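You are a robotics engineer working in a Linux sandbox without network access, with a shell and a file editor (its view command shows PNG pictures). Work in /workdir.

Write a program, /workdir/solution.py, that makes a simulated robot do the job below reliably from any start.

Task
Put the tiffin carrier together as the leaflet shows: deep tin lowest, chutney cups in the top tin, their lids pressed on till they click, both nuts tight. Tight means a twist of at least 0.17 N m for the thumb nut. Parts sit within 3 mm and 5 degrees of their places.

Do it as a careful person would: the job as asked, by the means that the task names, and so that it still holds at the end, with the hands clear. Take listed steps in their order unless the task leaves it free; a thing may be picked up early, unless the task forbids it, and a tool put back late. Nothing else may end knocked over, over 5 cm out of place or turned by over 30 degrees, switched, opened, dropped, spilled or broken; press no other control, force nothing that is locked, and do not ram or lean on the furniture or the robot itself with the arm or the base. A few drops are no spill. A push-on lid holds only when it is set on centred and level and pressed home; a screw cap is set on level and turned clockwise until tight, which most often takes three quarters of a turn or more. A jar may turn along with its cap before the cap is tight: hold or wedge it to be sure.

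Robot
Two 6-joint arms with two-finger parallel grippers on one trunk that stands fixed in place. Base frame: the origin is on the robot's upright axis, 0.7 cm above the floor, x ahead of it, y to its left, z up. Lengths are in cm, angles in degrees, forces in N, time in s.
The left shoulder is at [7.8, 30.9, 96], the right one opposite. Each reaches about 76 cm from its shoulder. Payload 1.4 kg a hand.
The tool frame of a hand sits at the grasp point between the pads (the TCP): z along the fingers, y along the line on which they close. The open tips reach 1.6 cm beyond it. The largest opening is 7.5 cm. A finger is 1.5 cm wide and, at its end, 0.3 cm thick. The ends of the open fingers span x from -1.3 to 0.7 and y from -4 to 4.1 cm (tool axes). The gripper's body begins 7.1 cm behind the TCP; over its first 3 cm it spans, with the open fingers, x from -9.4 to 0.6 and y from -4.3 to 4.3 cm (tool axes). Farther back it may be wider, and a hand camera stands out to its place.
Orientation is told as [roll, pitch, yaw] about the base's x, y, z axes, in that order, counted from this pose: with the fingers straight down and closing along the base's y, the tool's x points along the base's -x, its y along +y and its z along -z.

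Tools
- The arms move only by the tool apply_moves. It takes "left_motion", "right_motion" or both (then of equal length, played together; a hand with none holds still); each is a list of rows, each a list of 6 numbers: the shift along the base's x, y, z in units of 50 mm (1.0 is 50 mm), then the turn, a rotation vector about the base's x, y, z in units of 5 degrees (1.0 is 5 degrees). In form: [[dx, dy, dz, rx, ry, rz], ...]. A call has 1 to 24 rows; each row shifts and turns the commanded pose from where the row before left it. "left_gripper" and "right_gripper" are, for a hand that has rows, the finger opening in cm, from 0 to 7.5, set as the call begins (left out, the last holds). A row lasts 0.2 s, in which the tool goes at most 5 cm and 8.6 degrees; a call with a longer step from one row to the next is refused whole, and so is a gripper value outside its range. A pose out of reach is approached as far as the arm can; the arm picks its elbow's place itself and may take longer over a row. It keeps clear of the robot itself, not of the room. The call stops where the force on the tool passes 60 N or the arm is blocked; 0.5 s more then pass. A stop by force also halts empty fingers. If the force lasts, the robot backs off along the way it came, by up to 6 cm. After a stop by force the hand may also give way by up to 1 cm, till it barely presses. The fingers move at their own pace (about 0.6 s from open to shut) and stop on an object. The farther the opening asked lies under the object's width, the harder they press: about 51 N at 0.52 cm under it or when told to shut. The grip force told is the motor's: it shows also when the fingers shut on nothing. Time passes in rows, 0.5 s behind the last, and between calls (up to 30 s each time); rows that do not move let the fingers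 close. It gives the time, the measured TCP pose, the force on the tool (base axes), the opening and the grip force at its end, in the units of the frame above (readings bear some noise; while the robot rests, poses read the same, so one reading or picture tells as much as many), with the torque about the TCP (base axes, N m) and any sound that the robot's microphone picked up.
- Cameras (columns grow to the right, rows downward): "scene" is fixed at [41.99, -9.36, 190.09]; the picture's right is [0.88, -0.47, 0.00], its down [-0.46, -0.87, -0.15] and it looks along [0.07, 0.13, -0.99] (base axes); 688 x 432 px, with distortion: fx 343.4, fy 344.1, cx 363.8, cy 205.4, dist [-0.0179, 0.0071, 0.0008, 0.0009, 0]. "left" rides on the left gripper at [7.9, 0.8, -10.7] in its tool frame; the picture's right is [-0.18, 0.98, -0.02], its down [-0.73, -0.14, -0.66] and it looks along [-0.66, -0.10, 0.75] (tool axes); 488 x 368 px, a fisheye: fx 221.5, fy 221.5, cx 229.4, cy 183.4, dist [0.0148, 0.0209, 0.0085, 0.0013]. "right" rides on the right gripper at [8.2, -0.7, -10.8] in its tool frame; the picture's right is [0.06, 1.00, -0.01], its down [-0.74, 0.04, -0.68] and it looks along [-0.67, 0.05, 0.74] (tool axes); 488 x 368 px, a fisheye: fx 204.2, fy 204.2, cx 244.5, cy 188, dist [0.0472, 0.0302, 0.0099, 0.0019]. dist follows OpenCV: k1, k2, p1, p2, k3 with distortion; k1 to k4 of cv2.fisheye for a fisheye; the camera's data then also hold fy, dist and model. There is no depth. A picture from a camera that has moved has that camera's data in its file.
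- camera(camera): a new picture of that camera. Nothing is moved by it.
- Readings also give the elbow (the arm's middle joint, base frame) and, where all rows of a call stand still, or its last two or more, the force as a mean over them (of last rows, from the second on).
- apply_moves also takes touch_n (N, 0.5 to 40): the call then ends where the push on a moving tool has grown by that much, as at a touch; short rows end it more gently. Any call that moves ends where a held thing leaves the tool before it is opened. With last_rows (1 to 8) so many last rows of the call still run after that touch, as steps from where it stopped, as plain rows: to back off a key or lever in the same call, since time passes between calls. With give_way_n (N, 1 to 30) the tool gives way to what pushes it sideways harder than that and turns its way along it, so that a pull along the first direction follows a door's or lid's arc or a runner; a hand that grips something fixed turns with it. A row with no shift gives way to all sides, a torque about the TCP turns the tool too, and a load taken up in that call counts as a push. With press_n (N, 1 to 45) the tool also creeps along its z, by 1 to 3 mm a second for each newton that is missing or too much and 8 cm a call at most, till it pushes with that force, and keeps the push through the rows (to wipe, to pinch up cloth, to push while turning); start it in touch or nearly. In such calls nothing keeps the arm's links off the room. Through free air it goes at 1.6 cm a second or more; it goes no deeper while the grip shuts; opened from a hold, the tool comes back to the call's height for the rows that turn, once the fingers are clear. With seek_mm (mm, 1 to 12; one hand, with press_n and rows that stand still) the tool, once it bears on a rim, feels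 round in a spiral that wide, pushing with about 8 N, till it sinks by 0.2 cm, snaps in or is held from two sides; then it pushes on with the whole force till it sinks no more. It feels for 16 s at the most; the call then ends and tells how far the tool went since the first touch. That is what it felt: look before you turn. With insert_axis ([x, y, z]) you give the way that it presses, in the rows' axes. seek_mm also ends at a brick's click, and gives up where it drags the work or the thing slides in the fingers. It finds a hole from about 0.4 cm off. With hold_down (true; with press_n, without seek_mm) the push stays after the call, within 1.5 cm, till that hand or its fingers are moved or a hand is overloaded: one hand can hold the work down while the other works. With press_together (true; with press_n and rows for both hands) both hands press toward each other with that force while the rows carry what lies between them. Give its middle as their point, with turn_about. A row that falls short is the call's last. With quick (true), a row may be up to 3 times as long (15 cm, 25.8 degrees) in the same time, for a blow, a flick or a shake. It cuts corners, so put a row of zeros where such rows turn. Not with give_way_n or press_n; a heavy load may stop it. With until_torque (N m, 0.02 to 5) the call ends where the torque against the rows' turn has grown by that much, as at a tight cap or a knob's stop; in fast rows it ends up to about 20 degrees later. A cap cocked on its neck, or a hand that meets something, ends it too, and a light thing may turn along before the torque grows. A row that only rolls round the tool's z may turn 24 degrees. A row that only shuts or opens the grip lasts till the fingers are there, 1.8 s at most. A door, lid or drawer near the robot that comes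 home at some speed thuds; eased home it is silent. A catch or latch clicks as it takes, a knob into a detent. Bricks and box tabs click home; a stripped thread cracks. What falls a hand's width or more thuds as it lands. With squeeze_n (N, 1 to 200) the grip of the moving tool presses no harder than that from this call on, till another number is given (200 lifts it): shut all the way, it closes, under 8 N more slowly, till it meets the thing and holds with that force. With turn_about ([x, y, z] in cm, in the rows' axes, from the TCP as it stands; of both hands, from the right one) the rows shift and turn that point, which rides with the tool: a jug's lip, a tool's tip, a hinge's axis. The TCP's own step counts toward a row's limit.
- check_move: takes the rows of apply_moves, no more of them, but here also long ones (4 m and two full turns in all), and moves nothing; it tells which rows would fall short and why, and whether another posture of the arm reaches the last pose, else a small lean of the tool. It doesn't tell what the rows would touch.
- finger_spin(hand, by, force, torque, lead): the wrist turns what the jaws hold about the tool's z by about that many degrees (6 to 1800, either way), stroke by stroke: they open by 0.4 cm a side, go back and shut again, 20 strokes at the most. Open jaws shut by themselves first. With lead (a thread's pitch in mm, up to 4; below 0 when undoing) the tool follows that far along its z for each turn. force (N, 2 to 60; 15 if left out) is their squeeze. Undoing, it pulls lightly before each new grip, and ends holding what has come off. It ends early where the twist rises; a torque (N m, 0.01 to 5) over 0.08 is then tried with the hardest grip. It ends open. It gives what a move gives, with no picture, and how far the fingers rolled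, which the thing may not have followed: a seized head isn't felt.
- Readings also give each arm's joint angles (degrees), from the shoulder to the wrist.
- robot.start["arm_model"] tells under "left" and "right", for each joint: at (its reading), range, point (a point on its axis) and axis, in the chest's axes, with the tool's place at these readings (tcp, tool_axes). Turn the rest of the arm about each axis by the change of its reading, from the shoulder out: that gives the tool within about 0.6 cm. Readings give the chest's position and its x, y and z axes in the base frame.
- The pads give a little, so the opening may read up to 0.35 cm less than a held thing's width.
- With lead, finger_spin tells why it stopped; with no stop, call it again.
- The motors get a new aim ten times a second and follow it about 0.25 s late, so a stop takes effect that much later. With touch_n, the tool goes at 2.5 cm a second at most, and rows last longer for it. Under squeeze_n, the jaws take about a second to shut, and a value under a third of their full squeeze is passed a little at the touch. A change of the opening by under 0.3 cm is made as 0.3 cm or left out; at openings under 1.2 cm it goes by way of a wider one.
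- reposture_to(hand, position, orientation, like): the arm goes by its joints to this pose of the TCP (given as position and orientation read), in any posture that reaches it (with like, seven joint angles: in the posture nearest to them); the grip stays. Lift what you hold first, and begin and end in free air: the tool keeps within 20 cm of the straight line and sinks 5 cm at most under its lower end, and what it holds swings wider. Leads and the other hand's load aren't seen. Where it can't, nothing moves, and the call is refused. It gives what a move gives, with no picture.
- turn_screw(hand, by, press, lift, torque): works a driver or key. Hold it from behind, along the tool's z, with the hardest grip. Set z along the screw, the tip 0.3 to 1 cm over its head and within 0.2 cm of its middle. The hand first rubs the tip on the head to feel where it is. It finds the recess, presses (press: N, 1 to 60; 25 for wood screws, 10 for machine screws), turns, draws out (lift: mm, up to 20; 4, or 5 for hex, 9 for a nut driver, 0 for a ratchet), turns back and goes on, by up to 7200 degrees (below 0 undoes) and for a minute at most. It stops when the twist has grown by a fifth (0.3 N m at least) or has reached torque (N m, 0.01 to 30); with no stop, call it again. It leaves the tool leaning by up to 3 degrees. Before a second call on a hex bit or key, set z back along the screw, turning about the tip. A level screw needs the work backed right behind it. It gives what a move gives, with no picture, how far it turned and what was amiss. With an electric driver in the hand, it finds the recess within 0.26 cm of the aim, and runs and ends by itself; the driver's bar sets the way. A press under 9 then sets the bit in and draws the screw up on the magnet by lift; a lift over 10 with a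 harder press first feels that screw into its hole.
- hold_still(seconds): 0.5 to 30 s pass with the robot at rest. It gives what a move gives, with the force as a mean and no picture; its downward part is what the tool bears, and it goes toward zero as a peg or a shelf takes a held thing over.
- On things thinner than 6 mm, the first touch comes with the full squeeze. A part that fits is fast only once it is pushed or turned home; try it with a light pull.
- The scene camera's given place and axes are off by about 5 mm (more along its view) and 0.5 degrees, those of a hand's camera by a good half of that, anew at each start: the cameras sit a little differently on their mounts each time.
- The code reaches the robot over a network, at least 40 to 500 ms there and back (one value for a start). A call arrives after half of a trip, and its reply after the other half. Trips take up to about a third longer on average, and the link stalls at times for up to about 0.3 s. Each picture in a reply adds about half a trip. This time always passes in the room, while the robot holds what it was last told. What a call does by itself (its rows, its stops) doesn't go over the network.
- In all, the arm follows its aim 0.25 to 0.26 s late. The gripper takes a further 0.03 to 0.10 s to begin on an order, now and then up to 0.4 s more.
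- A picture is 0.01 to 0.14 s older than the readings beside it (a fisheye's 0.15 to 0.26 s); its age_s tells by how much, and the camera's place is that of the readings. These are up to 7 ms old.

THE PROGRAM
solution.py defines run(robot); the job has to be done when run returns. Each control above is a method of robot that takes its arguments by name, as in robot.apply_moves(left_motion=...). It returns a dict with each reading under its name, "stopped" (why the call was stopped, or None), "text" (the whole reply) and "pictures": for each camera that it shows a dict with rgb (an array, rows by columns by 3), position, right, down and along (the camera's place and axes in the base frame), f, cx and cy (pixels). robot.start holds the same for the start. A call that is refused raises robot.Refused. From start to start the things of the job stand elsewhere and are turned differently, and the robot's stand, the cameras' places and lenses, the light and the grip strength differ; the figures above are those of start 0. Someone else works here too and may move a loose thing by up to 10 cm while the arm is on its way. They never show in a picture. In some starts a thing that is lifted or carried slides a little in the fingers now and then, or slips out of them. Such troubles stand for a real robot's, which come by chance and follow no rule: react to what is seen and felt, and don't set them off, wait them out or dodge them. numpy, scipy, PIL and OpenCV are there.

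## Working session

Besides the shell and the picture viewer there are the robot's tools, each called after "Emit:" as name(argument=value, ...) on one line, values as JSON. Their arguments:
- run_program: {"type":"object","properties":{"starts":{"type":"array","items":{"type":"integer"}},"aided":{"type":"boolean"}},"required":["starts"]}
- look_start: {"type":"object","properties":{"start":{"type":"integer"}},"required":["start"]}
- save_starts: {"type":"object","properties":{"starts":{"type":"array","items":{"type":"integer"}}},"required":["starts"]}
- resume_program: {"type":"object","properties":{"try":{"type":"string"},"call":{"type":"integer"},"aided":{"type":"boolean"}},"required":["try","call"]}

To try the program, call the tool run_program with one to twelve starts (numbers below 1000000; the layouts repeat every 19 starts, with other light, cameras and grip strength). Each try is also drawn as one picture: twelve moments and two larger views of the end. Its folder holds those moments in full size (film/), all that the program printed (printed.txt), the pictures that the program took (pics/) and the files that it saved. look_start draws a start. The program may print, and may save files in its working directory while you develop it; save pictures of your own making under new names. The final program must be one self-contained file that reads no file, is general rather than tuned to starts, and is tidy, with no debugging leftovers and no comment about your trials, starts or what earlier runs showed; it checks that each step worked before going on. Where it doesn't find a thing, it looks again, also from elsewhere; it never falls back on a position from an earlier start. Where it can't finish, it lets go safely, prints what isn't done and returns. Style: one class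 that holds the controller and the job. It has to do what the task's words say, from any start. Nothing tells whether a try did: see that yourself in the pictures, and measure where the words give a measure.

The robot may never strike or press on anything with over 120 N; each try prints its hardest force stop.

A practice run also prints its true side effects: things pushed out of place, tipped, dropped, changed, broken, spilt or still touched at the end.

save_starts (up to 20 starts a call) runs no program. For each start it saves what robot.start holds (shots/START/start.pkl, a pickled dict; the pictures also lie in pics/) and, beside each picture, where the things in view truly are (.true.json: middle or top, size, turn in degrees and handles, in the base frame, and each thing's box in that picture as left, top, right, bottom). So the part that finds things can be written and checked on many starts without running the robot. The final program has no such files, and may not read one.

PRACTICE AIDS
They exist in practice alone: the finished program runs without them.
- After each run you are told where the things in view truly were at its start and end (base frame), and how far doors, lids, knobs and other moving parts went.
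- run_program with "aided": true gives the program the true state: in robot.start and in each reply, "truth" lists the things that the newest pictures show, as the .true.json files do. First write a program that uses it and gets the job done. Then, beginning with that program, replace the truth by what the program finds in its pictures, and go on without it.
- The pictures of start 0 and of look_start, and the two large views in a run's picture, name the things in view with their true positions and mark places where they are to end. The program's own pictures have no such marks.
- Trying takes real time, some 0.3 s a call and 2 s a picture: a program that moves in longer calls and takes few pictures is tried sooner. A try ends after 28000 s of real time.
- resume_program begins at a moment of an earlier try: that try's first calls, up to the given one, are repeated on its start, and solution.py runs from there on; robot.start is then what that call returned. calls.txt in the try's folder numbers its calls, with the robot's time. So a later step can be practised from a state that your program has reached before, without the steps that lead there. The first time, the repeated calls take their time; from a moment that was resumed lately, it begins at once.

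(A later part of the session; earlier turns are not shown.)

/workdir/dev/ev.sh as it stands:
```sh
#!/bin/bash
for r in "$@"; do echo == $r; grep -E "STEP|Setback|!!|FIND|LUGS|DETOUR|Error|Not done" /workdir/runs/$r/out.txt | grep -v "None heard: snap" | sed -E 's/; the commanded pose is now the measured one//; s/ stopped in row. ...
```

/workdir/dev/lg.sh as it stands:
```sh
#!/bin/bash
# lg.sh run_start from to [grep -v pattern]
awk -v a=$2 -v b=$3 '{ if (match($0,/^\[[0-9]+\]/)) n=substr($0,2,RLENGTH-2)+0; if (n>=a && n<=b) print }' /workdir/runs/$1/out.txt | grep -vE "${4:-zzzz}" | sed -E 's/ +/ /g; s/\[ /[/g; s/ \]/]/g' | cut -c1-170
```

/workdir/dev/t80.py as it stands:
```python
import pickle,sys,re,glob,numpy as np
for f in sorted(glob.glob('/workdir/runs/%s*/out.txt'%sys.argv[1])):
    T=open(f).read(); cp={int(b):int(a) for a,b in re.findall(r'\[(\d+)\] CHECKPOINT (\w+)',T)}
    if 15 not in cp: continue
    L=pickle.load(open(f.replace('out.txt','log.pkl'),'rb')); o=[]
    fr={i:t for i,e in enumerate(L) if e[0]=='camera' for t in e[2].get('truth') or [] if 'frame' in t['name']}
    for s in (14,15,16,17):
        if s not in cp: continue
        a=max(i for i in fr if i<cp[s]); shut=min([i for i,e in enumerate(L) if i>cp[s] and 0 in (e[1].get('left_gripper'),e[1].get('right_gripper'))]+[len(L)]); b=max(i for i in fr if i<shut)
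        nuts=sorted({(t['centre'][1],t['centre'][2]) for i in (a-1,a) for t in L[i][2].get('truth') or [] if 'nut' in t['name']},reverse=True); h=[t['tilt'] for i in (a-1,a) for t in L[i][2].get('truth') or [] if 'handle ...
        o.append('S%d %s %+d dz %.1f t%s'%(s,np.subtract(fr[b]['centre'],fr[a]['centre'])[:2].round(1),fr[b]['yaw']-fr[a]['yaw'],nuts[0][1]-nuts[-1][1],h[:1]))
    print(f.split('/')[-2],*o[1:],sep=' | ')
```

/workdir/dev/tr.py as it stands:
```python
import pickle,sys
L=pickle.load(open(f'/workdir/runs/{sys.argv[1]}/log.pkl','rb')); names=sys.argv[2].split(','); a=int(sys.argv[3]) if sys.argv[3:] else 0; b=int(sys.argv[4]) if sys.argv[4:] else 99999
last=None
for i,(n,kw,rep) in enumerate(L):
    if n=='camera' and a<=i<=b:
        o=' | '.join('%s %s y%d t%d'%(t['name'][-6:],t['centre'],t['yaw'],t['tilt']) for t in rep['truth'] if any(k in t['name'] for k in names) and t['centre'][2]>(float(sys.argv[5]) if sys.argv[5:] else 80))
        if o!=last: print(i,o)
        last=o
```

```bash
cd /workdir/dev; bash ev.sh 038_start1{33,34,35,36,37,38,39,40,41,42,43} 2>&1 | cut -c1-200; OMP_NUM_THREADS=1 python t80.py 038 2>&1 | tail -14
```

```text
== 038_start133
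== 038_start134
[294] STEP 4 thread ['shallow tin'] t=389
Setback: the shallow tin does not sit right
[675] STEP 5 thread ['top tin'] t=897
[707] LUGS top tin 29.40032147308681
[749] LUGS top tin 51.58360527513966
Setback: the top tin does not sit right
[1535] STEP 12 thread ['tiffin lid'] t=2019
Setback: the tiffin lid does not go into its place
[1973] STEP 13 thread ['handle'] t=2634
Setback: the handle does not sit right
== 038_start135
[1473] STEP 15 fasten ['right'] t=1882
Setback: the carrier is not where it was
== 038_start136
[242] STEP 3 thread ['deep tin'] t=273
[256] FIND AGAIN deep tin
== 038_start137
== 038_start138
== 038_start139
[626] STEP 8 put_cup [0] t=624
[633] FIND AGAIN cup
== 038_start140
[281] STEP 4 thread ['shallow tin'] t=286
[312]  !! stopped in row 6 (left hand): the held thing left the tool stopped in row 6 (left hand): the held th
Setback: stopped in row 6 (left hand): the held thing left the tool
== 038_start141
[37] STEP 2 place_frame [] t=71
[92] FIND AGAIN cup
Setback: the fingers missed the cup
[699] STEP 8 put_cup [0] t=810
      2 Setback: the fingers missed the cup
[1305] STEP 11 close_cup [0] t=1541
[1309] FIND AGAIN cup lid
      8 Setback: not found: cup lid
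== 038_start142
== 038_start143
[37] STEP 2 place_frame [] t=83
[93] FIND AGAIN cup
[117] FIND AGAIN cup
[650] STEP 8 put_cup [0] t=891
[657] FIND AGAIN cup
038_start133 | S15 [0. 0.] +0 dz 0.3 t[1] | S16 [0. 0.] +0 dz 0.1 t[0] | S17 [0. 0.] +0 dz 0.1 t[0]
038_start134 | S15 [0. 0.] -1 dz 0.2 t[1] | S16 [0. 0.] +0 dz 0.2 t[1] | S17 [0. 0.] +0 dz 0.2 t[1]
038_start135 | S15 [0. 0.] -1 dz 0.2 t[1] | S16 [0. 0.] +0 dz 0.1 t[0] | S17 [0. 0.] +0 dz 0.1 t[0]
038_start136 | S15 [0. 0.] +0 dz 0.3 t[1] | S16 [0. 0.] +0 dz 0.3 t[1] | S17 [0. 0.] +0 dz 0.3 t[1]
038_start137 | S15 [0. 0.] +0 dz 0.3 t[1] | S16 [0. 0.] +0 dz 0.1 t[0] | S17 [0. 0.] +0 dz 0.1 t[0]
038_start138 | S15 [0. 0.] +0 dz 0.3 t[1] | S16 [ 0.  -0.1] +0 dz 0.0 t[0] | S17 [0.  0.1] +1 dz 0.0 t[0]
038_start139 | S15 [0.  0.1] +1 dz 0.4 t[2] | S16 [0. 0.] +0 dz 0.1 t[0] | S17 [0. 0.] +0 dz 0.2 t[1]
038_start140 | S15 [0. 0.] +0 dz 0.3 t[1] | S16 [0. 0.] +1 dz 0.1 t[0] | S17 [0. 0.] +0 dz 0.1 t[0]
038_start142 | S15 [0. 0.] +0 dz 0.1 t[0] | S16 [0. 0.] +0 dz 0.0 t[0] | S17 [0.1 0. ] +0 dz 0.0 t[0]
038_start143 | S15 [0.  0.1] -1 dz 0.1 t[1] | S16 [0.  0.1] -1 dz 0.0 t[0] | S17 [0. 0.] +0 dz 0.1 t[0]
```

```bash
cd /workdir/dev; bash lg.sh 038_start141 1270 1345 "follow (frame|top|deep|shall|tiffin|handle|nut)" | head -90
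```

```text
[1273] follow cup lid 0.26/75 0.28/74 moved [0. 0. 0.] [0. 0. 0.] 
[1273] seat error cup lid [0.18 0.06] z/s 12.91
[1273] cup lid true [46.7, 3.3, 86.4] 98.0 1 err [-0.09 -0.04 -0.2] yaw -54.9 tilt 0.8
[1273] frame true [44.9, 0.5, 81.1] -91.0 0 err [-0.18 -0.11 -0.21] yaw -1.2 tilt 0.2
[1280] follow cup lid 0.58/109 0.59/109 moved [-0. -0.01 -0.] [-0. -0.1 0.3] 
[1280] seat error cup lid [0.1 0.06] z/s 12.91
[1280] cup lid true [46.7, 3.3, 86.4] 97.0 0 err [-0.13 -0.04 -0.2] yaw -53.1 tilt 0.5
[1280] frame true [44.9, 0.5, 81.1] -91.0 0 err [-0.17 0.02 -0.21] yaw -0.6 tilt 0.2
[1282] shut 0.0 45.8
[1298] lower 0.15 of 0.25 in 13 calls miss [0.03 -0.02] lag [0.29 0.3 1.05]
[1302] !! None heard: snap
[1305] CHECKPOINT 10
[1305] STEP 11 close_cup [0] t=1541
[1305] plan cup lid 6 left cost 3.3 tilt 37 0.6s
[1309] follow cup lid 0.00/78 0.00/78 0.00/75 0.00/77 moved [0. 0. 0.] [0. 0. 0.] FAILED
[1309] FIND AGAIN cup lid
[1319] try False [74.25 37.75] 0.25 ['0.25/35', '0.00/0'] slant 0 az -150
[1319] discover cup lid False
```

```bash
cd /workdir/dev; OMP_NUM_THREADS=1 python tr.py 038_start141 "cup lid" 0 1400 2>&1 | awk 'NR%1==0' | cut -c1-200 | tail -60
```

```text
4 
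953 up lid [42.0, 0.6, 90.1] y-96 t2
963 up lid [42.0, 0.6, 87.9] y-96 t2
1001 up lid [41.9, 0.5, 86.8] y-97 t2
1006 up lid [42.0, 0.6, 88.0] y-97 t2
1041 up lid [42.0, 0.6, 86.9] y-97 t1
1049 up lid [42.1, 0.5, 88.0] y-97 t0
1082 up lid [41.9, 0.7, 86.9] y-96 t0
1087 up lid [42.1, 0.8, 88.3] y-96 t0
1096 up lid [42.0, 0.5, 87.8] y-97 t1
1133 up lid [42.1, 0.7, 86.9] y-99 t1
1140 up lid [41.9, 0.7, 87.8] y-97 t2
1169 up lid [42.0, 0.6, 86.4] y-97 t0
1176 up lid [41.9, 0.6, 86.4] y-97 t0
1208 up lid [41.9, 0.6, 86.3] y-97 t0
1237 up lid [46.9, 3.6, 90.4] y98 t3 | up lid [41.9, 0.6, 86.3] y-97 t0 | up lid [44.3, 0.3, 90.2] y-138 t3
1238 up lid [46.9, 3.6, 90.4] y98 t3 | up lid [41.9, 0.6, 86.3] y-97 t0 | up lid [44.3, 0.3, 90.2] y-138 t4
1247 up lid [46.4, 3.5, 88.0] y98 t2 | up lid [41.9, 0.6, 86.3] y-97 t0 | up lid [43.7, -0.1, 87.1] y-156 t6
1272 up lid [46.7, 3.3, 86.4] y98 t1 | up lid [41.9, 0.6, 86.3] y-97 t0 | up lid [43.7, -0.1, 87.1] y-156 t6
1279 up lid [46.7, 3.3, 86.4] y97 t0 | up lid [41.9, 0.6, 86.3] y-97 t0 | up lid [43.7, -0.1, 87.1] y-156 t6
1309 up lid [46.7, 3.3, 86.3] y97 t0 | up lid [41.9, 0.6, 86.3] y-97 t0 | up lid [43.7, -0.1, 87.1] y-156 t6
```

```bash
cd /workdir; sed -n 1,110p src/d_estimate.py; sed -n '/def seek/,/def study/p' src/d_estimate.py
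```

```text
def spreads(across, up, lean, yaw):
    """Standard deviations of a twist, from cm and degrees."""
    return np.array([across, across, up, lean * DEG, lean * DEG, yaw * DEG])


DRIFT = spreads(0.05, 0.05, 0.12, 0.1)
# How far a part may have moved since it was last seen, from little to much.
SLID = [spreads(0.03, 0, 0, 0.2), spreads(0.3, 0, 0, 2.5), spreads(1.2, 0, 0, 8)]
PLAY = spreads(0.06, 0.04, 0.2, 0.4)  # of the parts on the carrier
STIRRED = [spreads(0.03, 0.03, 0.3, 0.2), spreads(0.2, 0.2, 2, 2), spreads(0.6, 0.6, 7, 6)]
TUMBLED = STIRRED + [spreads(0.6, 0.6, 16, 10)]
# Until it is known what a picture shows, no single fit is trusted more than this.
ROUGH = np.diag(np.r_[spreads(0.2, 0.3, 2.5, 2), 0.02] ** 2)

WORK_LEVEL = 74.0  # where the search for the table top begins
BOARD = 0.8  # thickness of the boards on the table
REACH = 76.0
HANDY = np.array([43.0, -5.0, 0.0])  # where the carrier is best worked on
# Where the left hand looks at the table from: x, y, azimuth and tilt. The right hand mirrors it.
OUTLOOKS = ((35, 42, 20, 5), (50, 44, 15, 20), (56, 26, -5, 20), (49, 6, -25, 15), (38, 12, -15, 5))
CELL = 0.25
GRID = np.stack(np.meshgrid(np.arange(18, 86, CELL), np.arange(-68, 72, CELL), 0, indexing='ij'), -1)[:, :, 0]


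def on_grid(layer, points):
    return lookup(layer, ((points - GRID[0, 0]) / CELL)[..., 1::-1])


def redness(image):
    return (image[..., 0] - image[..., 1]) / (image[..., 0] + image[..., 1] + 20)


def likeness(flat, edges, yaws):
    """For each cell of a picture laid flat, how well level edges fit around it, at the best of the yaws."""
    along_y, along_x = (cv2.Sobel(flat, cv2.CV_32F, *order) / 8 for order in ((1, 0), (0, 1)))
    field = np.sum((along_x + 1j * along_y) ** 2, -1) / (np.sum(along_x ** 2 + along_y ** 2, -1) + 80)
    half, scores = int(norm(edges.points[:, :2]).max() / CELL) + 3, []
    for yaw in yaws:
        rotation, kernel = turn(UP * yaw * DEG), np.zeros((2 * half + 1, 2 * half + 1), np.complex64)
        cells = np.rint(edges.points @ rotation.T / CELL).astype(int) + half
        np.add.at(kernel, (cells[:, 0], cells[:, 1]), -(edges.tangents @ rotation.T @ [1, 1j, 0]) ** 2 / len(cells))
        scores.append(sum(cv2.filter2D(part(field).astype(np.float32), -1, part(kernel)) for part in (np.real, np.imag)))
    return np.max(scores, 0)


class Trouble(Exception):
    """A step went wrong."""


class TiffinAssembler:
    """The robot's controller, its knowledge of the table, and the job."""

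    def __init__(self, robot):
        self.robot = robot
        self.mean, self.covariance = np.zeros(0), np.zeros((0, 0))
        self.size = self.unknowns([0.03])
        self.scene_error = self.unknowns(spreads(0.5, 0.8, 0.5, 0.5))
        self.left, self.right = self.arms = [self.make_arm(name, robot.start) for name in ('left', 'right')]
        self.kit = [Record(key=key, kind=kind, parent=None, local=np.eye(4), ids=self.unknowns(np.zeros(6)),
                           seat=None, dim=False, askew=False, fast=False, turned=0.0) for key, kind in enumerate(KIT)]
        self.parts = []  # those of the kit whose place is known
        self.frame = self.kit[0]
        self.rested = True
        self.setbacks = 0  # in the present step
        self.backdrop = None  # the scene camera's view of the table without the parts
        self.closing = None  # the cup lid that a click would come from
        self.table = WORK_LEVEL
        self.wood = np.zeros(GRID.shape[:2])  # 1 on a board, -1 on the bare table
        self.inland = np.full(GRID.shape[:2], 9.0)  # how far each cell is from the table's edge

    def make_arm(self, name, start):
        model, chest = start['arm_model'][name], np.array(start['chest position'])
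        turning = [0, 1, 3, 4, 5, 6]
        arm = Record(name=name, kind='arm', turning=turning, load=None, opening=start[name + '_width'],
                     at=np.array(model['at'])[turning], limits=np.array(model['range'])[turning],
                     points=np.array(model['point'])[turning] + chest, axes=unit(np.array(model['axis'])[turning]),
                     tool_at=pose(model['tcp'] + chest, Rotation.from_matrix(np.transpose(model['tool_axes'])).as_matrix()),
                     joint_error=self.unknowns(ERROR_SPREADS), foot_error=self.unknowns(spreads(0.9, 0.4, 0.5, 0.5)),
                     tool_error=self.unknowns(spreads(0.1, 0.1, 0.25, 0.25)), drift=self.unknowns(DRIFT),
                     mount_error=self.unknowns(spreads(0.2, 0.25, 0.3, 0.3)))
        measure_links(arm)
        arm.angles = arm.at
        self.read_arm(arm, start)
        arm.aim, arm.astray, arm.travelled, arm.way_back = arm.reading, False, False, None
        arm.mount = inverse(arm.reading) @ open_view(start['pictures'][name]).given
        arm.surfaces = {}
        return arm

    def other(self, arm):
        return self.right if arm is self.left else self.left

    # ------------------------------------------------------------ the estimate

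    def unknowns(self, deviations):
        known = len(self.mean)
        ids = known + np.arange(len(deviations))
        self.mean = np.pad(self.mean, (0, len(ids)))
        self.covariance = np.pad(self.covariance, (0, len(ids)))
        self.covariance[ids, ids] = np.square(deviations)
        return ids

    @property
    def scale(self):
        return 1 + self.mean[self.size[0]]

    def true_tool(self, arm, angles, reading):
        """Where the tool truly is at these readings, and how its twist depends on the unknowns."""
        nominal, points, axes = forward(arm, angles)
        terms = error_terms(angles, nominal, points, axes)
        bent = forward(arm, angles + terms @ self.mean[arm.joint_error])[0]
    def seek(self, part, views, slack):
        """Moves a part, within the slack, to where its outline meets the most edges in all the pictures at once."""
        ways = np.diag(slack)
        if part.parent in self.arms:  # it mostly slides along the pads, or swings about the line between them
            ways = np.hstack([adjoint(inverse(part.local) @ pose(UP)) * slack * [1, 0.2, 1, 0.2, 1, 0.3], ways[:, 5:] / 2])
        for share in (1.0, 0.1):
            outlines = []
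            for view in views:
                edges, frame = self.visible_edges(view, part), inverse(self.locate_camera(view)[0]) @ self.where(part)
                if len(edges.points) > 12:
                    outlines.append(probes(view, *trace(view, frame, self.scale, edges), edges, 80))
            if outlines:
                part.local = part.local @ nudge(search(outlines, np.pad(share * ways @ ways.T, (0, 1))))

    def find_lugs(self, part, views):
        """Turns a round part about its axis if its lugs show much better elsewhere."""
        yaws = np.arange(-95, 85).reshape(-1, 10)
        hits, counts = np.zeros(yaws.shape), np.full(yaws.shape, 30)
        for view, row in itertools.product(views, range(len(yaws))):
            changes = np.outer(yaws[row], spreads(0, 0, 0, 1))
            edges = self.visible_edges(view, part, changes[5])
            edges = subset(edges, edges.ends)
            if len(edges.points) > 5:
                frame = inverse(self.locate_camera(view)[0]) @ self.where(part) @ nudge(changes[5])
                hits[row] += edge_hits(probes(view, *trace(view, frame, self.scale, edges), edges, 200), changes - changes[5])
                counts[row] += len(edges.points)
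        scores = hits / counts
        if scores.max() > max(0.03, scores[abs(yaws) < 3].max()) + 0.06:
            part.local = part.local @ level([0, 0, 0], yaws.flat[scores.argmax()])
            self.loosen(part, spreads(0.05, 0.05, 0.3, 2))
            self.study(views, [part])

    def study(self, views, parts, distrust=0):
```

```bash
cd /workdir/dev; bash lg.sh 038_start141 1205 1240 "follow (frame|top|deep|shall|tiffin|handle|nut)" | head -30; OMP_NUM_THREADS=1 python tr.py 038_start141 "cup lid,chutney cup" 0 1240 0 2>&1 | cut -c1-260 | head -50
```

```text
[1208] follow cup lid 0.69/73 0.69/74 moved [0.01 -0.02 -0.01] [0.2 -0.1 0.] 
[1215] lower 0.07 of 0.00 in 7 calls miss [-0.07 0.] lag [0.2 0.12 0.08]
[1217] follow cup lid 0.61/79 0.64/81 moved [0.02 -0. 0.] [0.3 -0.2 0.] 
[1222] lower 0.01 of 0.00 in 5 calls miss [0.05 0.03] lag [0.2 0.25 0.09]
[1227] lower -0.04 of 0.00 in 5 calls miss [0.1 -0.03] lag [0.17 0.29 -0.01]
[1228] shut 4.18 14.8
[1231] follow cup lid 0.44/69 0.46/74 0.47/76 0.40/77 moved [-0.09 0.11 -0.04] [0.2 2.9 -0.5] 
[1238] follow cup lid 0.47/94 0.47/92 0.46/97 0.47/95 moved [0.07 0.03 0.01] [-0.1 -0.3 0.1] 
4 ey cup [42.6, -11.0, 75.4] y28 t0 | ey cup [42.8, -5.5, 74.7] y159 t0 | ey cup [41.6, -30.7, 75.4] y33 t0 | up lid [52.6, -14.8, 74.3] y53 t0 | up lid [47.3, -24.6, 74.3] y-103 t0 | up lid [44.2, 3.1, 73.6] y151 t0
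65 ey cup [42.6, -11.0, 75.4] y28 t0 | ey cup [42.8, -5.5, 74.7] y159 t0 | ey cup [41.6, -30.7, 75.4] y33 t0 | up lid [52.6, -14.8, 74.3] y53 t0 | up lid [47.3, -24.6, 74.3] y-103 t0 | up lid [44.0, 3.0, 76.7] y151 t1
68 ey cup [42.6, -11.0, 75.4] y28 t0 | ey cup [42.8, -5.5, 74.7] y159 t0 | ey cup [41.6, -30.7, 75.4] y33 t0 | up lid [52.6, -14.8, 74.3] y53 t0 | up lid [47.3, -24.6, 74.3] y-103 t0 | up lid [46.8, -14.9, 78.8] y-179 t1
88 ey cup [42.6, -11.0, 75.4] y28 t0 | ey cup [42.8, -5.5, 74.7] y159 t0 | ey cup [41.6, -30.7, 75.4] y33 t0 | up lid [52.6, -14.8, 74.3] y53 t0 | up lid [47.3, -24.6, 74.3] y-103 t0 | up lid [46.7, -15.2, 74.3] y-179 t0
199 ey cup [42.6, -11.0, 75.4] y28 t0 | ey cup [42.4, -5.7, 78.0] y159 t1 | ey cup [41.6, -30.7, 75.4] y33 t0 | up lid [52.6, -14.8, 74.3] y53 t0 | up lid [47.3, -24.6, 74.3] y-103 t0 | up lid [46.7, -15.2, 74.3] y-179 t0
202 ey cup [42.6, -11.0, 75.4] y28 t0 | ey cup [41.1, -15.6, 79.9] y115 t1 | ey cup [41.6, -30.7, 75.4] y33 t0 | up lid [52.6, -14.8, 74.3] y53 t0 | up lid [47.3, -24.6, 74.3] y-103 t0 | up lid [46.7, -15.2, 74.3] y-179 t0
222 ey cup [42.6, -11.0, 75.4] y28 t0 | ey cup [41.3, -16.0, 75.5] y114 t0 | ey cup [41.6, -30.7, 75.4] y33 t0 | up lid [52.6, -14.7, 74.3] y53 t0 | up lid [47.3, -24.6, 74.3] y-103 t0 | up lid [46.7, -15.2, 74.3] y-179 t0
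581 ey cup [42.6, -10.9, 75.5] y27 t0 | ey cup [40.8, -16.0, 78.8] y115 t1 | ey cup [41.6, -30.7, 75.4] y33 t0 | up lid [52.6, -14.7, 74.3] y53 t0 | up lid [47.3, -24.6, 74.3] y-103 t0 | up lid [46.7, -15.2, 74.3] y-179 t0
586 ey cup [42.6, -10.9, 75.5] y27 t0 | ey cup [41.6, 0.3, 91.0] y99 t1 | ey cup [41.6, -30.7, 75.4] y33 t0 | up lid [52.6, -14.7, 74.3] y53 t0 | up lid [47.3, -24.6, 74.3] y-103 t0 | up lid [46.7, -15.2, 74.3] y-179 t0
600 ey cup [42.6, -10.9, 75.5] y27 t0 | ey cup [41.7, 0.4, 86.7] y99 t0 | ey cup [41.6, -30.7, 75.4] y33 t0 | up lid [52.6, -14.7, 74.3] y53 t0 | up lid [47.3, -24.6, 74.3] y-103 t0 | up lid [46.7, -15.2, 74.3] y-179 t0
613 ey cup [42.6, -10.9, 75.5] y27 t0 | ey cup [41.8, 0.4, 84.9] y99 t0 | ey cup [41.6, -30.7, 75.4] y33 t0 | up lid [52.6, -14.7, 74.3] y53 t0 | up lid [47.3, -24.6, 74.3] y-103 t0 | up lid [46.7, -15.2, 74.3] y-179 t0
650 ey cup [42.6, -10.9, 75.5] y27 t0 | ey cup [41.8, 0.4, 84.9] y99 t0 | ey cup [41.4, -30.7, 79.0] y33 t1 | up lid [52.6, -14.7, 74.3] y53 t0 | up lid [47.3, -24.6, 74.3] y-103 t0 | up lid [46.7, -15.2, 74.3] y-179 t0
656 ey cup [42.6, -10.9, 75.5] y27 t0 | ey cup [41.8, 0.4, 84.9] y99 t0 | ey cup [46.9, 3.2, 91.5] y151 t1 | up lid [52.6, -14.7, 74.3] y53 t0 | up lid [47.3, -24.6, 74.3] y-103 t0 | up lid [46.7, -15.2, 74.3] y-179 t0
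668 ey cup [42.6, -10.9, 75.5] y27 t0 | ey cup [41.8, 0.4, 84.9] y99 t0 | ey cup [46.4, 3.2, 86.5] y152 t1 | up lid [52.6, -14.7, 74.3] y53 t0 | up lid [47.3, -24.6, 74.3] y-103 t0 | up lid [46.7, -15.2, 74.3] y-179 t0
690 ey cup [42.6, -10.9, 75.5] y27 t0 | ey cup [41.8, 0.6, 84.9] y99 t0 | ey cup [46.6, 3.3, 84.9] y152 t1 | up lid [52.6, -14.7, 74.3] y53 t0 | up lid [47.3, -24.6, 74.3] y-103 t0 | up lid [46.7, -15.2, 74.3] y-179 t0
697 ey cup [42.6, -10.9, 75.5] y27 t0 | ey cup [41.8, 0.6, 84.9] y99 t0 | ey cup [46.6, 3.3, 84.9] y152 t0 | up lid [52.6, -14.7, 74.3] y53 t0 | up lid [47.3, -24.6, 74.3] y-103 t0 | up lid [46.7, -15.2, 74.3] y-179 t0
808 ey cup [42.1, -10.2, 75.5] y28 t0 | ey cup [41.8, 0.6, 84.9] y99 t0 | ey cup [46.6, 3.3, 84.9] y152 t0 | up lid [53.1, -15.0, 74.3] y54 t0 | up lid [47.3, -24.7, 74.3] y-103 t0 | up lid [48.9, -15.4, 74.3] y179 t0
869 ey cup [41.9, -10.0, 78.4] y28 t1 | ey cup [41.8, 0.6, 84.9] y99 t0 | ey cup [46.6, 3.3, 84.9] y152 t0 | up lid [53.1, -15.0, 74.3] y54 t0 | up lid [47.3, -24.7, 74.3] y-103 t0 | up lid [48.9, -15.4, 74.3] y179 t0
874 ey cup [46.5, -2.2, 91.2] y-33 t0 | ey cup [41.8, 0.6, 84.9] y99 t0 | ey cup [46.6, 3.3, 84.9] y152 t0 | up lid [53.1, -15.0, 74.3] y54 t0 | up lid [47.3, -24.7, 74.3] y-103 t0 | up lid [48.9, -15.4, 74.3] y179 t0
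886 ey cup [46.4, -2.3, 86.6] y-34 t0 | ey cup [41.8, 0.6, 84.9] y99 t0 | ey cup [46.6, 3.3, 84.9] y152 t0 | up lid [53.1, -15.0, 74.3] y54 t0 | up lid [47.3, -24.7, 74.3] y-103 t0 | up lid [48.9, -15.4, 74.3] y179 t0
905 ey cup [46.5, -2.4, 84.9] y-33 t1 | ey cup [41.8, 0.5, 84.9] y99 t0 | ey cup [46.6, 3.2, 84.9] y152 t0 | up lid [53.1, -15.0, 74.3] y54 t0 | up lid [47.3, -24.7, 74.3] y-103 t0 | up lid [48.9, -15.4, 74.3] y179 t0
912 ey cup [46.5, -2.4, 84.9] y-33 t0 | ey cup [41.8, 0.5, 84.9] y99 t0 | ey cup [46.6, 3.2, 84.9] y152 t0 | up lid [53.1, -15.0, 74.3] y54 t0 | up lid [47.3, -24.7, 74.3] y-103 t0 | up lid [48.9, -15.4, 74.3] y179 t0
948 ey cup [46.5, -2.4, 84.9] y-33 t0 | ey cup [41.8, 0.5, 84.9] y99 t0 | ey cup [46.6, 3.2, 84.9] y152 t0 | up lid [53.7, -14.8, 74.3] y54 t0 | up lid [46.9, -24.8, 76.3] y-103 t2 | up lid [49.5, -15.2, 74.3] y179 t0
953 ey cup [46.5, -2.4, 84.9] y-33 t0 | ey cup [41.8, 0.5, 84.9] y99 t0 | ey cup [46.6, 3.2, 84.9] y152 t0 | up lid [53.7, -14.8, 74.3] y54 t0 | up lid [42.0, 0.6, 90.1] y-96 t2 | up lid [49.5, -15.2, 74.3] y179 t0
963 ey cup [46.5, -2.4, 84.9] y-33 t0 | ey cup [41.8, 0.5, 84.9] y99 t0 | ey cup [46.6, 3.2, 84.9] y152 t0 | up lid [53.7, -14.8, 74.3] y54 t0 | up lid [42.0, 0.6, 87.9] y-96 t2 | up lid [49.5, -15.2, 74.3] y179 t0
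1001 ey cup [46.5, -2.4, 84.9] y-33 t0 | ey cup [41.7, 0.4, 84.9] y96 t0 | ey cup [46.6, 3.2, 84.9] y152 t0 | up lid [53.7, -14.8, 74.3] y54 t0 | up lid [41.9, 0.5, 86.8] y-97 t2 | up lid [49.5, -15.2, 74.3] y179 t0
1006 ey cup [46.5, -2.4, 84.9] y-33 t0 | ey cup [41.7, 0.4, 84.9] y96 t0 | ey cup [46.6, 3.2, 84.9] y152 t0 | up lid [53.7, -14.8, 74.3] y54 t0 | up lid [42.0, 0.6, 88.0] y-97 t2 | up lid [49.5, -15.2, 74.3] y179 t0
1041 ey cup [46.5, -2.3, 84.9] y-33 t0 | ey cup [41.8, 0.7, 84.9] y97 t1 | ey cup [46.6, 3.3, 84.9] y152 t0 | up lid [53.7, -14.8, 74.3] y54 t0 | up lid [42.0, 0.6, 86.9] y-97 t1 | up lid [49.5, -15.2, 74.3] y179 t0
1049 ey cup [46.5, -2.3, 84.9] y-33 t0 | ey cup [41.8, 0.7, 84.9] y97 t0 | ey cup [46.6, 3.3, 84.9] y152 t0 | up lid [53.7, -14.8, 74.3] y54 t0 | up lid [42.1, 0.5, 88.0] y-97 t0 | up lid [49.5, -15.2, 74.3] y179 t0
1082 ey cup [46.5, -2.3, 84.9] y-33 t0 | ey cup [41.8, 0.7, 84.9] y94 t0 | ey cup [46.6, 3.3, 84.9] y152 t0 | up lid [53.7, -14.8, 74.3] y54 t0 | up lid [41.9, 0.7, 86.9] y-96 t0 | up lid [49.5, -15.2, 74.3] y179 t0
1087 ey cup [46.5, -2.3, 84.9] y-33 t0 | ey cup [41.8, 0.6, 84.9] y94 t0 | ey cup [46.6, 3.3, 84.9] y152 t0 | up lid [53.7, -14.8, 74.3] y54 t0 | up lid [42.1, 0.8, 88.3] y-96 t0 | up lid [49.5, -15.2, 74.3] y179 t0
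1096 ey cup [46.5, -2.3, 84.9] y-33 t0 | ey cup [41.8, 0.6, 84.9] y94 t0 | ey cup [46.6, 3.3, 84.9] y152 t0 | up lid [53.7, -14.8, 74.3] y54 t0 | up lid [42.0, 0.5, 87.8] y-97 t1 | up lid [49.5, -15.2, 74.3] y179 t0
1133 ey cup [46.5, -2.3, 84.9] y-33 t0 | ey cup [41.7, 0.6, 84.9] y93 t0 | ey cup [46.6, 3.3, 84.9] y152 t0 | up lid [53.7, -14.8, 74.3] y54 t0 | up lid [42.1, 0.7, 86.9] y-99 t1 | up lid [49.5, -15.2, 74.3] y179 t0
1140 ey cup [46.5, -2.3, 84.9] y-33 t0 | ey cup [41.7, 0.6, 84.9] y93 t0 | ey cup [46.6, 3.3, 84.9] y152 t0 | up lid [53.7, -14.8, 74.3] y54 t0 | up lid [41.9, 0.7, 87.8] y-97 t2 | up lid [49.5, -15.2, 74.3] y179 t0
1169 ey cup [46.6, -2.4, 84.9] y-33 t0 | ey cup [41.9, 0.6, 84.9] y94 t0 | ey cup [46.6, 3.2, 84.9] y152 t0 | up lid [53.7, -14.8, 74.3] y54 t0 | up lid [42.0, 0.6, 86.4] y-97 t0 | up lid [49.5, -15.2, 74.3] y179 t0
1176 ey cup [46.6, -2.4, 84.9] y-33 t0 | ey cup [41.9, 0.6, 84.9] y94 t0 | ey cup [46.6, 3.2, 84.9] y152 t0 | up lid [53.7, -14.8, 74.3] y54 t0 | up lid [41.9, 0.6, 86.4] y-97 t0 | up lid [49.5, -15.2, 74.3] y179 t0
1208 ey cup [46.5, -2.3, 84.9] y-33 t0 | ey cup [41.9, 0.6, 84.9] y94 t0 | ey cup [46.6, 3.3, 84.9] y152 t0 | up lid [53.7, -14.8, 74.3] y54 t0 | up lid [41.9, 0.6, 86.3] y-97 t0 | up lid [49.5, -15.2, 74.3] y179 t0
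1231 ey cup [46.5, -2.3, 84.9] y-33 t0 | ey cup [41.9, 0.6, 84.9] y94 t0 | ey cup [46.6, 3.3, 84.9] y152 t0 | up lid [53.3, -14.8, 77.6] y54 t1 | up lid [41.9, 0.6, 86.3] y-97 t0 | up lid [49.1, -15.4, 77.6] y179 t0
1237 ey cup [46.5, -2.3, 84.9] y-33 t0 | ey cup [41.9, 0.6, 84.9] y94 t0 | ey cup [46.6, 3.3, 84.9] y152 t0 | up lid [46.9, 3.6, 90.4] y98 t3 | up lid [41.9, 0.6, 86.3] y-97 t0 | up lid [44.3, 0.3, 90.2] y-138 t3
1238 ey cup [46.5, -2.3, 84.9] y-33 t0 | ey cup [41.9, 0.6, 84.9] y94 t0 | ey cup [46.6, 3.3, 84.9] y152 t0 | up lid [46.9, 3.6, 90.4] y98 t3 | up lid [41.9, 0.6, 86.3] y-97 t0 | up lid [44.3, 0.3, 90.2] y-138 t4
```

```bash
cd /workdir/dev; bash lg.sh 038_start141 88 140 "follow (frame|top|deep|shall|tiffin|handle|nut|cup lid)" | head -40; echo ....;  bash lg.sh 038_start141 699 870 "follow (frame|top|deep|shall|tiffin|handle|nut|cup lid)" | head -60
```

```text
[88] plan cup 10 right cost 1.3 tilt 0 0.2s
[92] follow cup 0.24/101 0.27/101 0.24/100 0.25/99 moved [0. 0. 0.] [0. 0. 0.] FAILED
[92] FIND AGAIN cup
[102] try True [43.75 -11.25] 0.59 ['0.59/122', '0.65/49'] slant 2 az -142
[102] try True [42.75 -10.75] 0.64 ['0.64/118', '0.65/49'] slant 2 az -145
[102] discover cup [42.6 -10.85 73.84]
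[102] cup true [42.6, -11.0, 75.4] 28.0 0 err [-0.07 0.1 0.05] yaw -27.9 tilt 2.6
[102] plan cup 10 right cost 1.3 tilt 0 0.1s
[106] follow cup 0.40/99 0.44/93 0.41/99 0.42/99 moved [0.06 -0.02 -0.09] [-1.6 1. -0.] 
[114] lower 0.09 of 0.00 in 8 calls miss [0.18 -0.07] lag [0.19 -0.1 0.31]
[116] follow cup 0.20/114 0.25/109 0.27/113 0.40/102 moved [2.6 -2.33 0.33] [2.4 1.9 -0.6] 
[125] lower 0.05 of 0.00 in 9 calls miss [0.15 -0.08] lag [0.18 -0.03 0.3]
[130] lower 0.01 of 0.00 in 5 calls miss [0.04 -0.02] lag [0.11 -0.03 0.38]
[131] shut 0.0 30.4
Setback: the fingers missed the cup
....
[699] CHECKPOINT 07
[699] STEP 8 put_cup [0] t=810
[699] plan cup 10 left cost 3.0 tilt 43 0.4s
[704] follow cup 0.04/102 0.11/102 0.44/107 0.44/106 moved [-0.73 -1.27 -0.64] [2. -3.3 -2.3] 
[704] plan cup 10 left cost 3.1 tilt 43 0.4s
[707] follow cup 0.33/88 0.42/103 0.39/109 0.39/108 moved [0.03 0.19 -0.11] [-0.3 -1.9 -0.] 
[715] lower 0.06 of 0.00 in 8 calls miss [-0.14 -0.05] lag [0.15 0.05 0.32]
[717] follow cup 0.01/26 0.28/112 0.27/121 0.28/115 moved [0. 0. 0.] [0. 0. 0.] 
[723] lower 0.18 of 0.00 in 6 calls miss [-0.17 0.18] lag [-0.04 0.15 0.1]
[730] lower 0.08 of 0.00 in 7 calls miss [0.06 -0.] lag [0.05 -0.12 0.22]
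[731] shut 0.0 34.3
Setback: the fingers missed the cup
[772] follow cup 0.33/218 0.51/223 moved [1.51 -0.5 -1.12] [2.1 -0.9 0.2] 
[772] plan cup 10 left cost 4.5 tilt 43 0.4s
[777] follow cup 0.20/101 0.29/104 0.40/108 0.38/114 moved [-0.82 0.04 0.52] [0.5 -3. 3.2] 
[784] lower 0.05 of 0.00 in 7 calls miss [-0.06 -0.05] lag [0.05 0.01 0.04]
[786] follow cup 0.38/71 0.49/106 0.47/129 0.48/127 moved [-0.2 -0.05 -0.13] [-0.3 0.7 -0.] 
[793] lower 0.04 of 0.00 in 7 calls miss [0.03 -0.04] lag [0.12 -0.16 0.33]
[799] lower 0.05 of 0.00 in 6 calls miss [0.04 0.06] lag [0.28 -0.15 0.4]
[800] shut 0.0 3.4
Setback: the fingers missed the cup
[840] try True [68.5 32.] 0.75 ['0.75/746', '0.60/519'] slant 1 az -171
[840] discover tiffin lid [68.35 32.44 73.55]
[840] try True [57.25 -27.25] 0.82 ['0.82/531', '0.58/508'] slant 1 az -68
[840] discover handle [57.44 -27.31 73.53]
[840] try True [49.25 -15.25] 0.76 ['0.76/131', '0.62/61'] slant 1 az 150
[840] discover cup lid [48.93 -15.24 73.58]
[840] try True [47.25 -24.5] 0.85 ['0.85/142', '0.75/53'] slant 1 az 179
[840] discover cup lid [47.3 -24.59 73.61]
[840] try True [53.25 -14.75] 0.76 ['0.76/153', '0.70/79'] slant 1 az -150
[840] discover cup lid [53.17 -14.85 73.58]
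[840] try True [33.75 -16.25] 0.51 ['0.51/93', '0.48/17'] slant 96 az 171
[840] try True [43. -10.25] 0.60 ['0.60/111', '0.60/98'] slant 1 az 175
[840] try True [42.25 -10.25] 0.60 ['0.60/111', '0.60/98'] slant 1 az 176
[840] discover cup [42.14 -10.12 73.71]
[840] try True [35.75 -35.] 0.67 ['0.67/48', '0.66/56'] slant 0 az 105
[840] discover nut [35.93 -35.4 72.91]
[840] try True [33.75 -16.25] 0.73 ['0.73/116', '0.66/26'] slant 1 az 135
[840] discover nut [33.84 -16.37 72.95]
[840] plan cup 10 left cost 3.9 tilt 49 0.4s
[845] follow cup 0.67/116 0.75/96 moved [-0.1 -0.01 0.01] [0.1 1.6 0.] 
[853] lower 0.16 of 0.00 in 8 calls miss [-0.02 0.02] lag [0.39 0.07 0.17]
[855] follow cup 0.58/127 0.65/99 moved [0.02 0.01 -0.05] [0.3 -0.3 -0.] 
[860] lower 0.08 of 0.00 in 5 calls miss [-0.06 0.01] lag [0.25 0.01 0.09]
[865] lower 0.11 of 0.00 in 5 calls miss [-0.03 0.08] lag [0.19 0.08 0.11]
[866] shut 3.72 29.8
[869] follow cup 0.59/52 0.00/0 moved [0.22 -0.11 -0.12] [-0.3 0.8 0.4] 
```

```bash
cd /workdir/dev; bash lg.sh 038_start143 88 130 "follow (frame|top|deep|shall|tiffin|handle|nut|cup lid)" | head -20; bash lg.sh 038_start143 650 690 "follow (frame|top|deep|shall|tiffin|handle|nut|cup lid)" | head -12; cat mont.py; rm -f /tmp/m.png; R=../runs/038_start141; S=../runs/038_start143; python mont.py /tmp/m.png 3 0.9 220,100,780,500 $R/ov_0092.jpg $R/ov_0116.jpg $R/ov_0707.jpg $R/ov_0786.jpg $S/ov_0093.jpg $S/ov_0117.jpg
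```

```text
[89] plan cup 10 right cost 1.5 tilt 0 0.2s
[93] follow cup 0.24/91 0.23/85 0.24/91 0.25/91 moved [0. 0. 0.] [0. 0. 0.] FAILED
[93] FIND AGAIN cup
[103] try True [43. 5.5] 0.55 ['0.55/159', '0.00/0'] slant 3 az 178
[103] try True [42.25 5.5] 0.55 ['0.55/162', '0.00/0'] slant 3 az 171
[103] try False [80.25 25.75] 0.25 ['0.56/90', '0.00/0'] slant 9 az -30
[103] try False [81. 40.5] 0.35 ['0.35/79', '0.27/44'] slant 20 az -143
[103] discover cup [42.47 5.46 73.5]
[103] cup true [41.6, 4.8, 75.4] 60.0 0 err [0.74 0.7 -0.44] yaw -60.0 tilt 4.0
[103] plan cup 10 right cost 1.5 tilt 0 0.2s
[107] follow cup 0.19/91 0.22/85 0.19/88 0.19/93 moved [0. 0. 0.] [0. 0. 0.] 
[114] lower 0.13 of 0.00 in 7 calls miss [-0.08 -0.05] lag [0.13 0.09 0.31]
[116] follow cup 0.00/107 0.00/107 0.00/108 0.00/102 moved [0. 0. 0.] [0. 0. 0.] FAILED
[117] FIND AGAIN cup
[127] try True [40.75 0.5] 0.48 ['0.48/165', '0.00/0'] slant 2 az -142
[127] try True [40.5 -0.75] 0.52 ['0.53/166', '0.00/0'] slant 9 az 107
[127] try False [81. 40.5] 0.29 ['0.29/80', '0.08/13'] slant 1 az -174
[127] discover cup [40.61 -1.27 73.62]
[127] cup true [39.8, -1.5, 75.4] 62.0 0 err [0.77 0.47 -0.44] yaw -61.5 tilt 11.4
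[127] plan cup 10 right cost 1.4 tilt 0 0.2s
[650] CHECKPOINT 07
[650] STEP 8 put_cup [0] t=891
[650] plan cup 11 right cost 3.4 tilt 0 0.2s
[657] follow cup 0.15/93 0.17/88 0.19/93 0.19/93 moved [0. 0. 0.] [0. 0. 0.] FAILED
[657] FIND AGAIN cup
[667] try True [45.25 -36.] 0.51 ['0.51/156', '0.00/0'] slant 1 az 129
[667] try True [44.75 -32.75] 0.51 ['0.51/156', '0.00/0'] slant 1 az -163
[667] try True [36. 16.25] 0.34 ['0.56/43', '0.00/0'] slant 98 az -177
[667] try True [45. -34.25] 0.52 ['0.52/158', '0.00/0'] slant 2 az 155
[667] try False [81. 40.5] 0.26 ['0.26/93', '0.00/0'] slant 9 az -149
[667] discover cup [45.01 -34.25 74.15]
[667] cup true [44.0, -34.9, 76.2] -105.0 0 err [1.02 0.68 -0.61] yaw -74.9 tilt 1.0
import sys
from PIL import Image
def mont(files, out, cols=2, scale=1.5, crop=None):
    ims=[Image.open(f).convert('RGB') for f in files]
    if crop: ims=[i.crop(crop) for i in ims]
    ims=[i.resize((int(i.width*scale),int(i.height*scale)),Image.BICUBIC) for i in ims]
    w=max(i.width for i in ims);h=max(i.height for i in ims)
    W=Image.new('RGB',(w*cols,h*((len(ims)+cols-1)//cols)))
    for k,i in enumerate(ims): W.paste(i,(w*(k%cols),h*(k//cols)))
    W.save(out)
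if __name__=='__main__':
    out,cols,scale=sys.argv[1],int(sys.argv[2]),float(sys.argv[3])
    a=sys.argv[4:];crop=None
    if ',' in a[0]: crop=tuple(map(int,a[0].split(',')));a=a[1:]
    mont(a,out,cols,scale,crop)Traceback (most recent call last):
  File "/workdir/dev/mont.py", line 15, in <module>
    mont(a,out,cols,scale,crop)
    ~~~~^^^^^^^^^^^^^^^^^^^^^^^
  File "/workdir/dev/mont.py", line 4, in mont
    ims=[Image.open(f).convert('RGB') for f in files]
         ~~~~~~~~~~^^^
    fp = builtins.open(filename, "rb")
FileNotFoundError: [Errno 2] No such file or directory: '../runs/038_start143/ov_0117.jpg'
```

View /tmp/m.png

```text
The path /tmp/m.png does not exist. Please provide a valid path.
```

```bash
cd /workdir/dev; rm -f /tmp/m.png; R=../runs/038_start141; S=../runs/038_start143; python mont.py /tmp/m.png 3 1.0 260,80,760,480 $R/ov_0092.jpg $R/ov_0116.jpg $R/ov_0707.jpg $R/ov_0786.jpg $S/ov_0093.jpg $S/ov_0657.jpg; sed -n '/def visible_edges/,/def seek/p' ../src/d_estimate.py; cat ../src/c_vision.py | sed -n '60,176p'
```

```text
    def visible_edges(self, view, part, change=np.zeros(6)):
        """The edges of a part that nothing hides in a picture, after a change of its pose."""
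        camera, place = self.locate_camera(view)[0], self.where(part) @ nudge(change)
        frame = inverse(camera) @ place
        eye = inverse(frame)[:3, 3] / self.scale
        view.clear = view.lit & (view.depth > norm(frame[:3, 3]) + 2)
        edges = bundle(outline(part.kind, eye, np.clip(3 * norm(eye) / view.focal[0], 0.15, 0.6)))
        edges = subset(edges, lookup(view.clear, project(view, carry(frame, self.scale * edges.points))))
        # The edges of a cup's ring and of its lid are easily taken for its own.
        ringed = part.kind == 'cup' and part.parent is self.frame
        points, keep = carry(place, self.scale * edges.points), edges.points[:, 2] >= 0.6 * ringed
        for other in self.parts:
            to_other = inverse(self.where(other))
            eye = carry(to_other, camera[:3, 3])
            if norm(eye) < norm(frame[:3, 3]) + 20:
                tubes = SOLIDS[other.kind] + (ringed and other.kind == 'cup lid') * np.array([0, 0, 0, 0.4, -0.3, 0])
                keep &= ~hidden(carry(to_other, points) / self.scale, eye / self.scale, tubes)
        return subset(edges, keep)

    def match(self, view, part):
        """Fits a part's outline in a picture, without changing the estimate."""
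        (frame, slope), (camera, camera_slope) = self.locate(part), self.locate_camera(view)
        slope = np.vstack([adjoint(inverse(frame)) @ (slope - camera_slope), np.eye(len(self.mean))[self.size]])
        frame = inverse(camera) @ frame
        distance, yaw = norm(frame[:3, 3]), 0.05
        if part.kind in LUGGED:  # from low down, a lug tells its place poorly
            yaw = 0.25 * distance / max(1.5, inverse(frame)[2, 3] - MARKS[part.kind][0, 2])
        noise = np.diag(np.r_[spreads(0.001 * distance, 0.001 * distance, 0.1, yaw), 0.003] ** 2)
        found = fit(view, frame, self.scale, partial(self.visible_edges, view, part), slope @ self.covariance @ slope.T + noise)
        if found:
            found.slope, found.noise = slope, noise
        return found

    def seek(self, part, views, slack):
    return Record(points=points, tangents=np.vstack(tangents), curves=curves, signs=np.array(signs)[curves],
                  trust=np.array(trust)[curves], ends=norm(points[:, :2]) > 6.05)


def subset(edges, keep):
    return Record(**{name: values[keep] for name, values in vars(edges).items()})


def trace(view, frame, scale, edges):
    """Pixels and normals of an outline, and how the pixels move with the part's twist and size."""
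    points = carry(frame, scale * edges.points)
    pixels = project(view, points)
    by_shift = np.stack([project(view, points + 0.01 * axis) - pixels for axis in frame[:3, :3].T], -1) / 0.01
    lever = edges.points[:, None]
    motion = np.concatenate([by_shift, np.cross(scale * lever, by_shift), np.sum(by_shift * lever, -1)[..., None]], -1)
    return pixels, unit(np.einsum('nij,nj->ni', by_shift, edges.tangents))[:, ::-1] * [1, -1], motion


def nearest_edges(view, pixels, normals, signs, reach):
    """For each outline point, how far along its normal the picture has an edge, and how clear that is."""
    steps = np.arange(-reach - 1, reach + 1.01, 0.5)
    across = pixels[:, None] + steps[:, None] * normals[:, None]
    along = normals[:, None, ::-1] * [1, -1]
    before, middle, after = (sample(view.smooth, across + side * along) for side in (-1, 0, 1))
    profile = (before + middle + after) / 3
    rise = (profile[:, 3:-1] - profile[:, 1:-3]) / 1.7
    slope = norm(rise) * np.where(rise.sum(-1) * signs[:, None] >= 0, 1, 0.35)
    peaks = np.zeros_like(slope)
    peaks[:, 1:-1] = slope[:, 1:-1] * (slope[:, 1:-1] >= slope[:, :-2]) * (slope[:, 1:-1] > slope[:, 2:])
    peaks *= peaks > 0.55 * norm(after - before)[:, 2:-2]
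    steps = steps[2:-2]
    best = np.argmax(np.sqrt(peaks) * np.exp(-(steps / reach) ** 2), 1).clip(1, len(steps) - 2)
    rows = np.arange(len(best))
    left, top, right = (slope[rows, best + side] for side in (-1, 0, 1))
    offset = steps[best] + 0.5 * np.clip(0.5 * (left - right) / np.minimum(left - 2 * top + right, -1e-6), -1, 1)
    return offset, np.clip((peaks[rows, best] - 3) / 9, 0, 1) * lookup(view.clear, pixels)


def probes(view, pixels, normals, motion, edges, count):
    """Some points of a traced outline, chosen by how far its edges are trusted, with the map to look them up in."""
    weights = np.cumsum(edges.trust * (1 + 2 * edges.ends))
    some = np.searchsorted(weights, np.linspace(0.004, 0.996, min(len(pixels), count)) * weights[-1])
    layers = np.rint(np.arctan2(normals[some, 1], normals[some, 0]) / (math.pi / 8)).astype(int) % 8
    return Record(slopes=view.slopes, clear=view.clear, pixels=pixels[some], motion=motion[some], layers=layers)


def edge_hits(probed, changes):
    """For each change of pose and size, how well an outline's probes lie on edges."""
    moved = probed.pixels + (changes @ probed.motion.reshape(-1, 7).T[:changes.shape[1]]).reshape(len(changes), -1, 2)
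    x, y = (np.rint(moved[..., axis]).astype(int).clip(0, probed.clear.shape[1 - axis] - 1) for axis in (0, 1))
    return np.sum(probed.slopes[probed.layers, y, x] * probed.clear[y, x], 1)


def search(outlines, prior):
    """The change of pose and size, among those the prior allows, that puts the outlines' probes on the most edges."""
    def score(changes):
        return sum(edge_hits(each, changes) for each in outlines) / len(motion)

    values, vectors = np.linalg.eigh(prior)
    root = vectors * np.sqrt(values.clip(0))
    motion = np.vstack([each.motion for each in outlines]) @ root
    sizes, axes = np.linalg.eigh(np.einsum('nij,nik->jk', motion, motion) / len(motion))
    sizes = np.sqrt(sizes.clip(1e-9))
    if sizes.max() < 1.2:
        return np.zeros(len(prior))
    random, guesses = np.random.default_rng(0), np.zeros((1, len(prior)))
    spread = 1.3 * (sizes > 0.5)
    for count, width in ((int(np.clip(40 * sizes[-1] * sizes[-2], 1000, 8000)), 2.0), (2000, 1.0), (1000, 0.5), (500, 0)):
        guesses = np.resize(guesses, (count, len(prior))) + spread * random.normal(size=(count, len(prior))) @ axes.T
        guesses = guesses[np.argsort(0.002 * np.sum(guesses ** 2, 1) - score(guesses @ root.T))[:count // 100]]
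        spread = np.minimum(0.5, width / sizes) * (sizes > 0.5)
    return root @ guesses[0]


def fit(view, frame, scale, visible, prior):
    """Fits an outline to the picture. `visible` gives the edges to be seen after a change; `prior` is the
    covariance of the part's twist against the camera and of its size. Returns the change found, the
    picture's information on it, and the share of the outline that the picture bears out."""
    change, moved = np.zeros(7), math.inf
    for searches in range(3):
        edges = visible(change)
        if len(edges.points) < 12:
            return None
        if moved > 6 and searches < 2:
            pixels, normals, motion = trace(view, frame @ nudge(change), scale + change[6], edges)
            better = search([probes(view, pixels - motion @ change, normals, motion, edges, 120)], prior)
            change, moved = better, norm(motion @ (better - change)).mean()
        else:
            break
    member = np.eye(edges.curves.max() + 1)[edges.curves]
    # A whole edge may seem displaced by glare or by an error of the model.
    slack = 0.3 ** 2 + (0.025 * view.focal[0] / norm(frame[:3, 3])) ** 2
    used = np.ones(len(member))
    for reach in (3.5, 2.5, 2.0, 2.0):
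        pixels, normals, motion = trace(view, frame @ nudge(change), scale + change[6], edges)
        offset, clarity = nearest_edges(view, pixels, normals, edges.signs, reach)
        slope = np.einsum('ni,nij->nj', normals, motion)
        target, miss = offset + slope @ change, offset
        for width in np.linspace(reach, reach / 3, 4):
            weight = used * clarity / (1 + (miss / width) ** 2) ** 2 / 0.6 ** 2
            weighted = slope.T * weight
            shared, total = weighted @ member, weight @ member + 1 / slack
            information = weighted @ slope - shared / total @ shared.T
            evidence = weighted @ target - shared / total @ (weight * target @ member)
            change = prior @ np.linalg.solve(np.eye(7) + information @ prior, evidence)
            miss = target - slope @ change
            miss -= 0.5 * member @ (weight * miss @ member / total)
        agreement = clarity * np.exp(-0.5 * (miss / 0.8) ** 2)
        if reach == 2.0:
            used = (agreement @ member / (member.sum(0) + 1) > 0.22)[edges.curves]
            used &= ~edges.ends | (agreement @ edges.ends > 0.35 * edges.ends.sum())
    weights = edges.trust * (1 + edges.ends)
    return Record(change=change, information=information, evidence=evidence, weight=weights.sum(),
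                  share=agreement @ weights / weights.sum(), pixels=pixels, agreement=agreement, edges=edges,
                  surprise=change @ np.linalg.solve(np.eye(7) + information @ prior, evidence))
```

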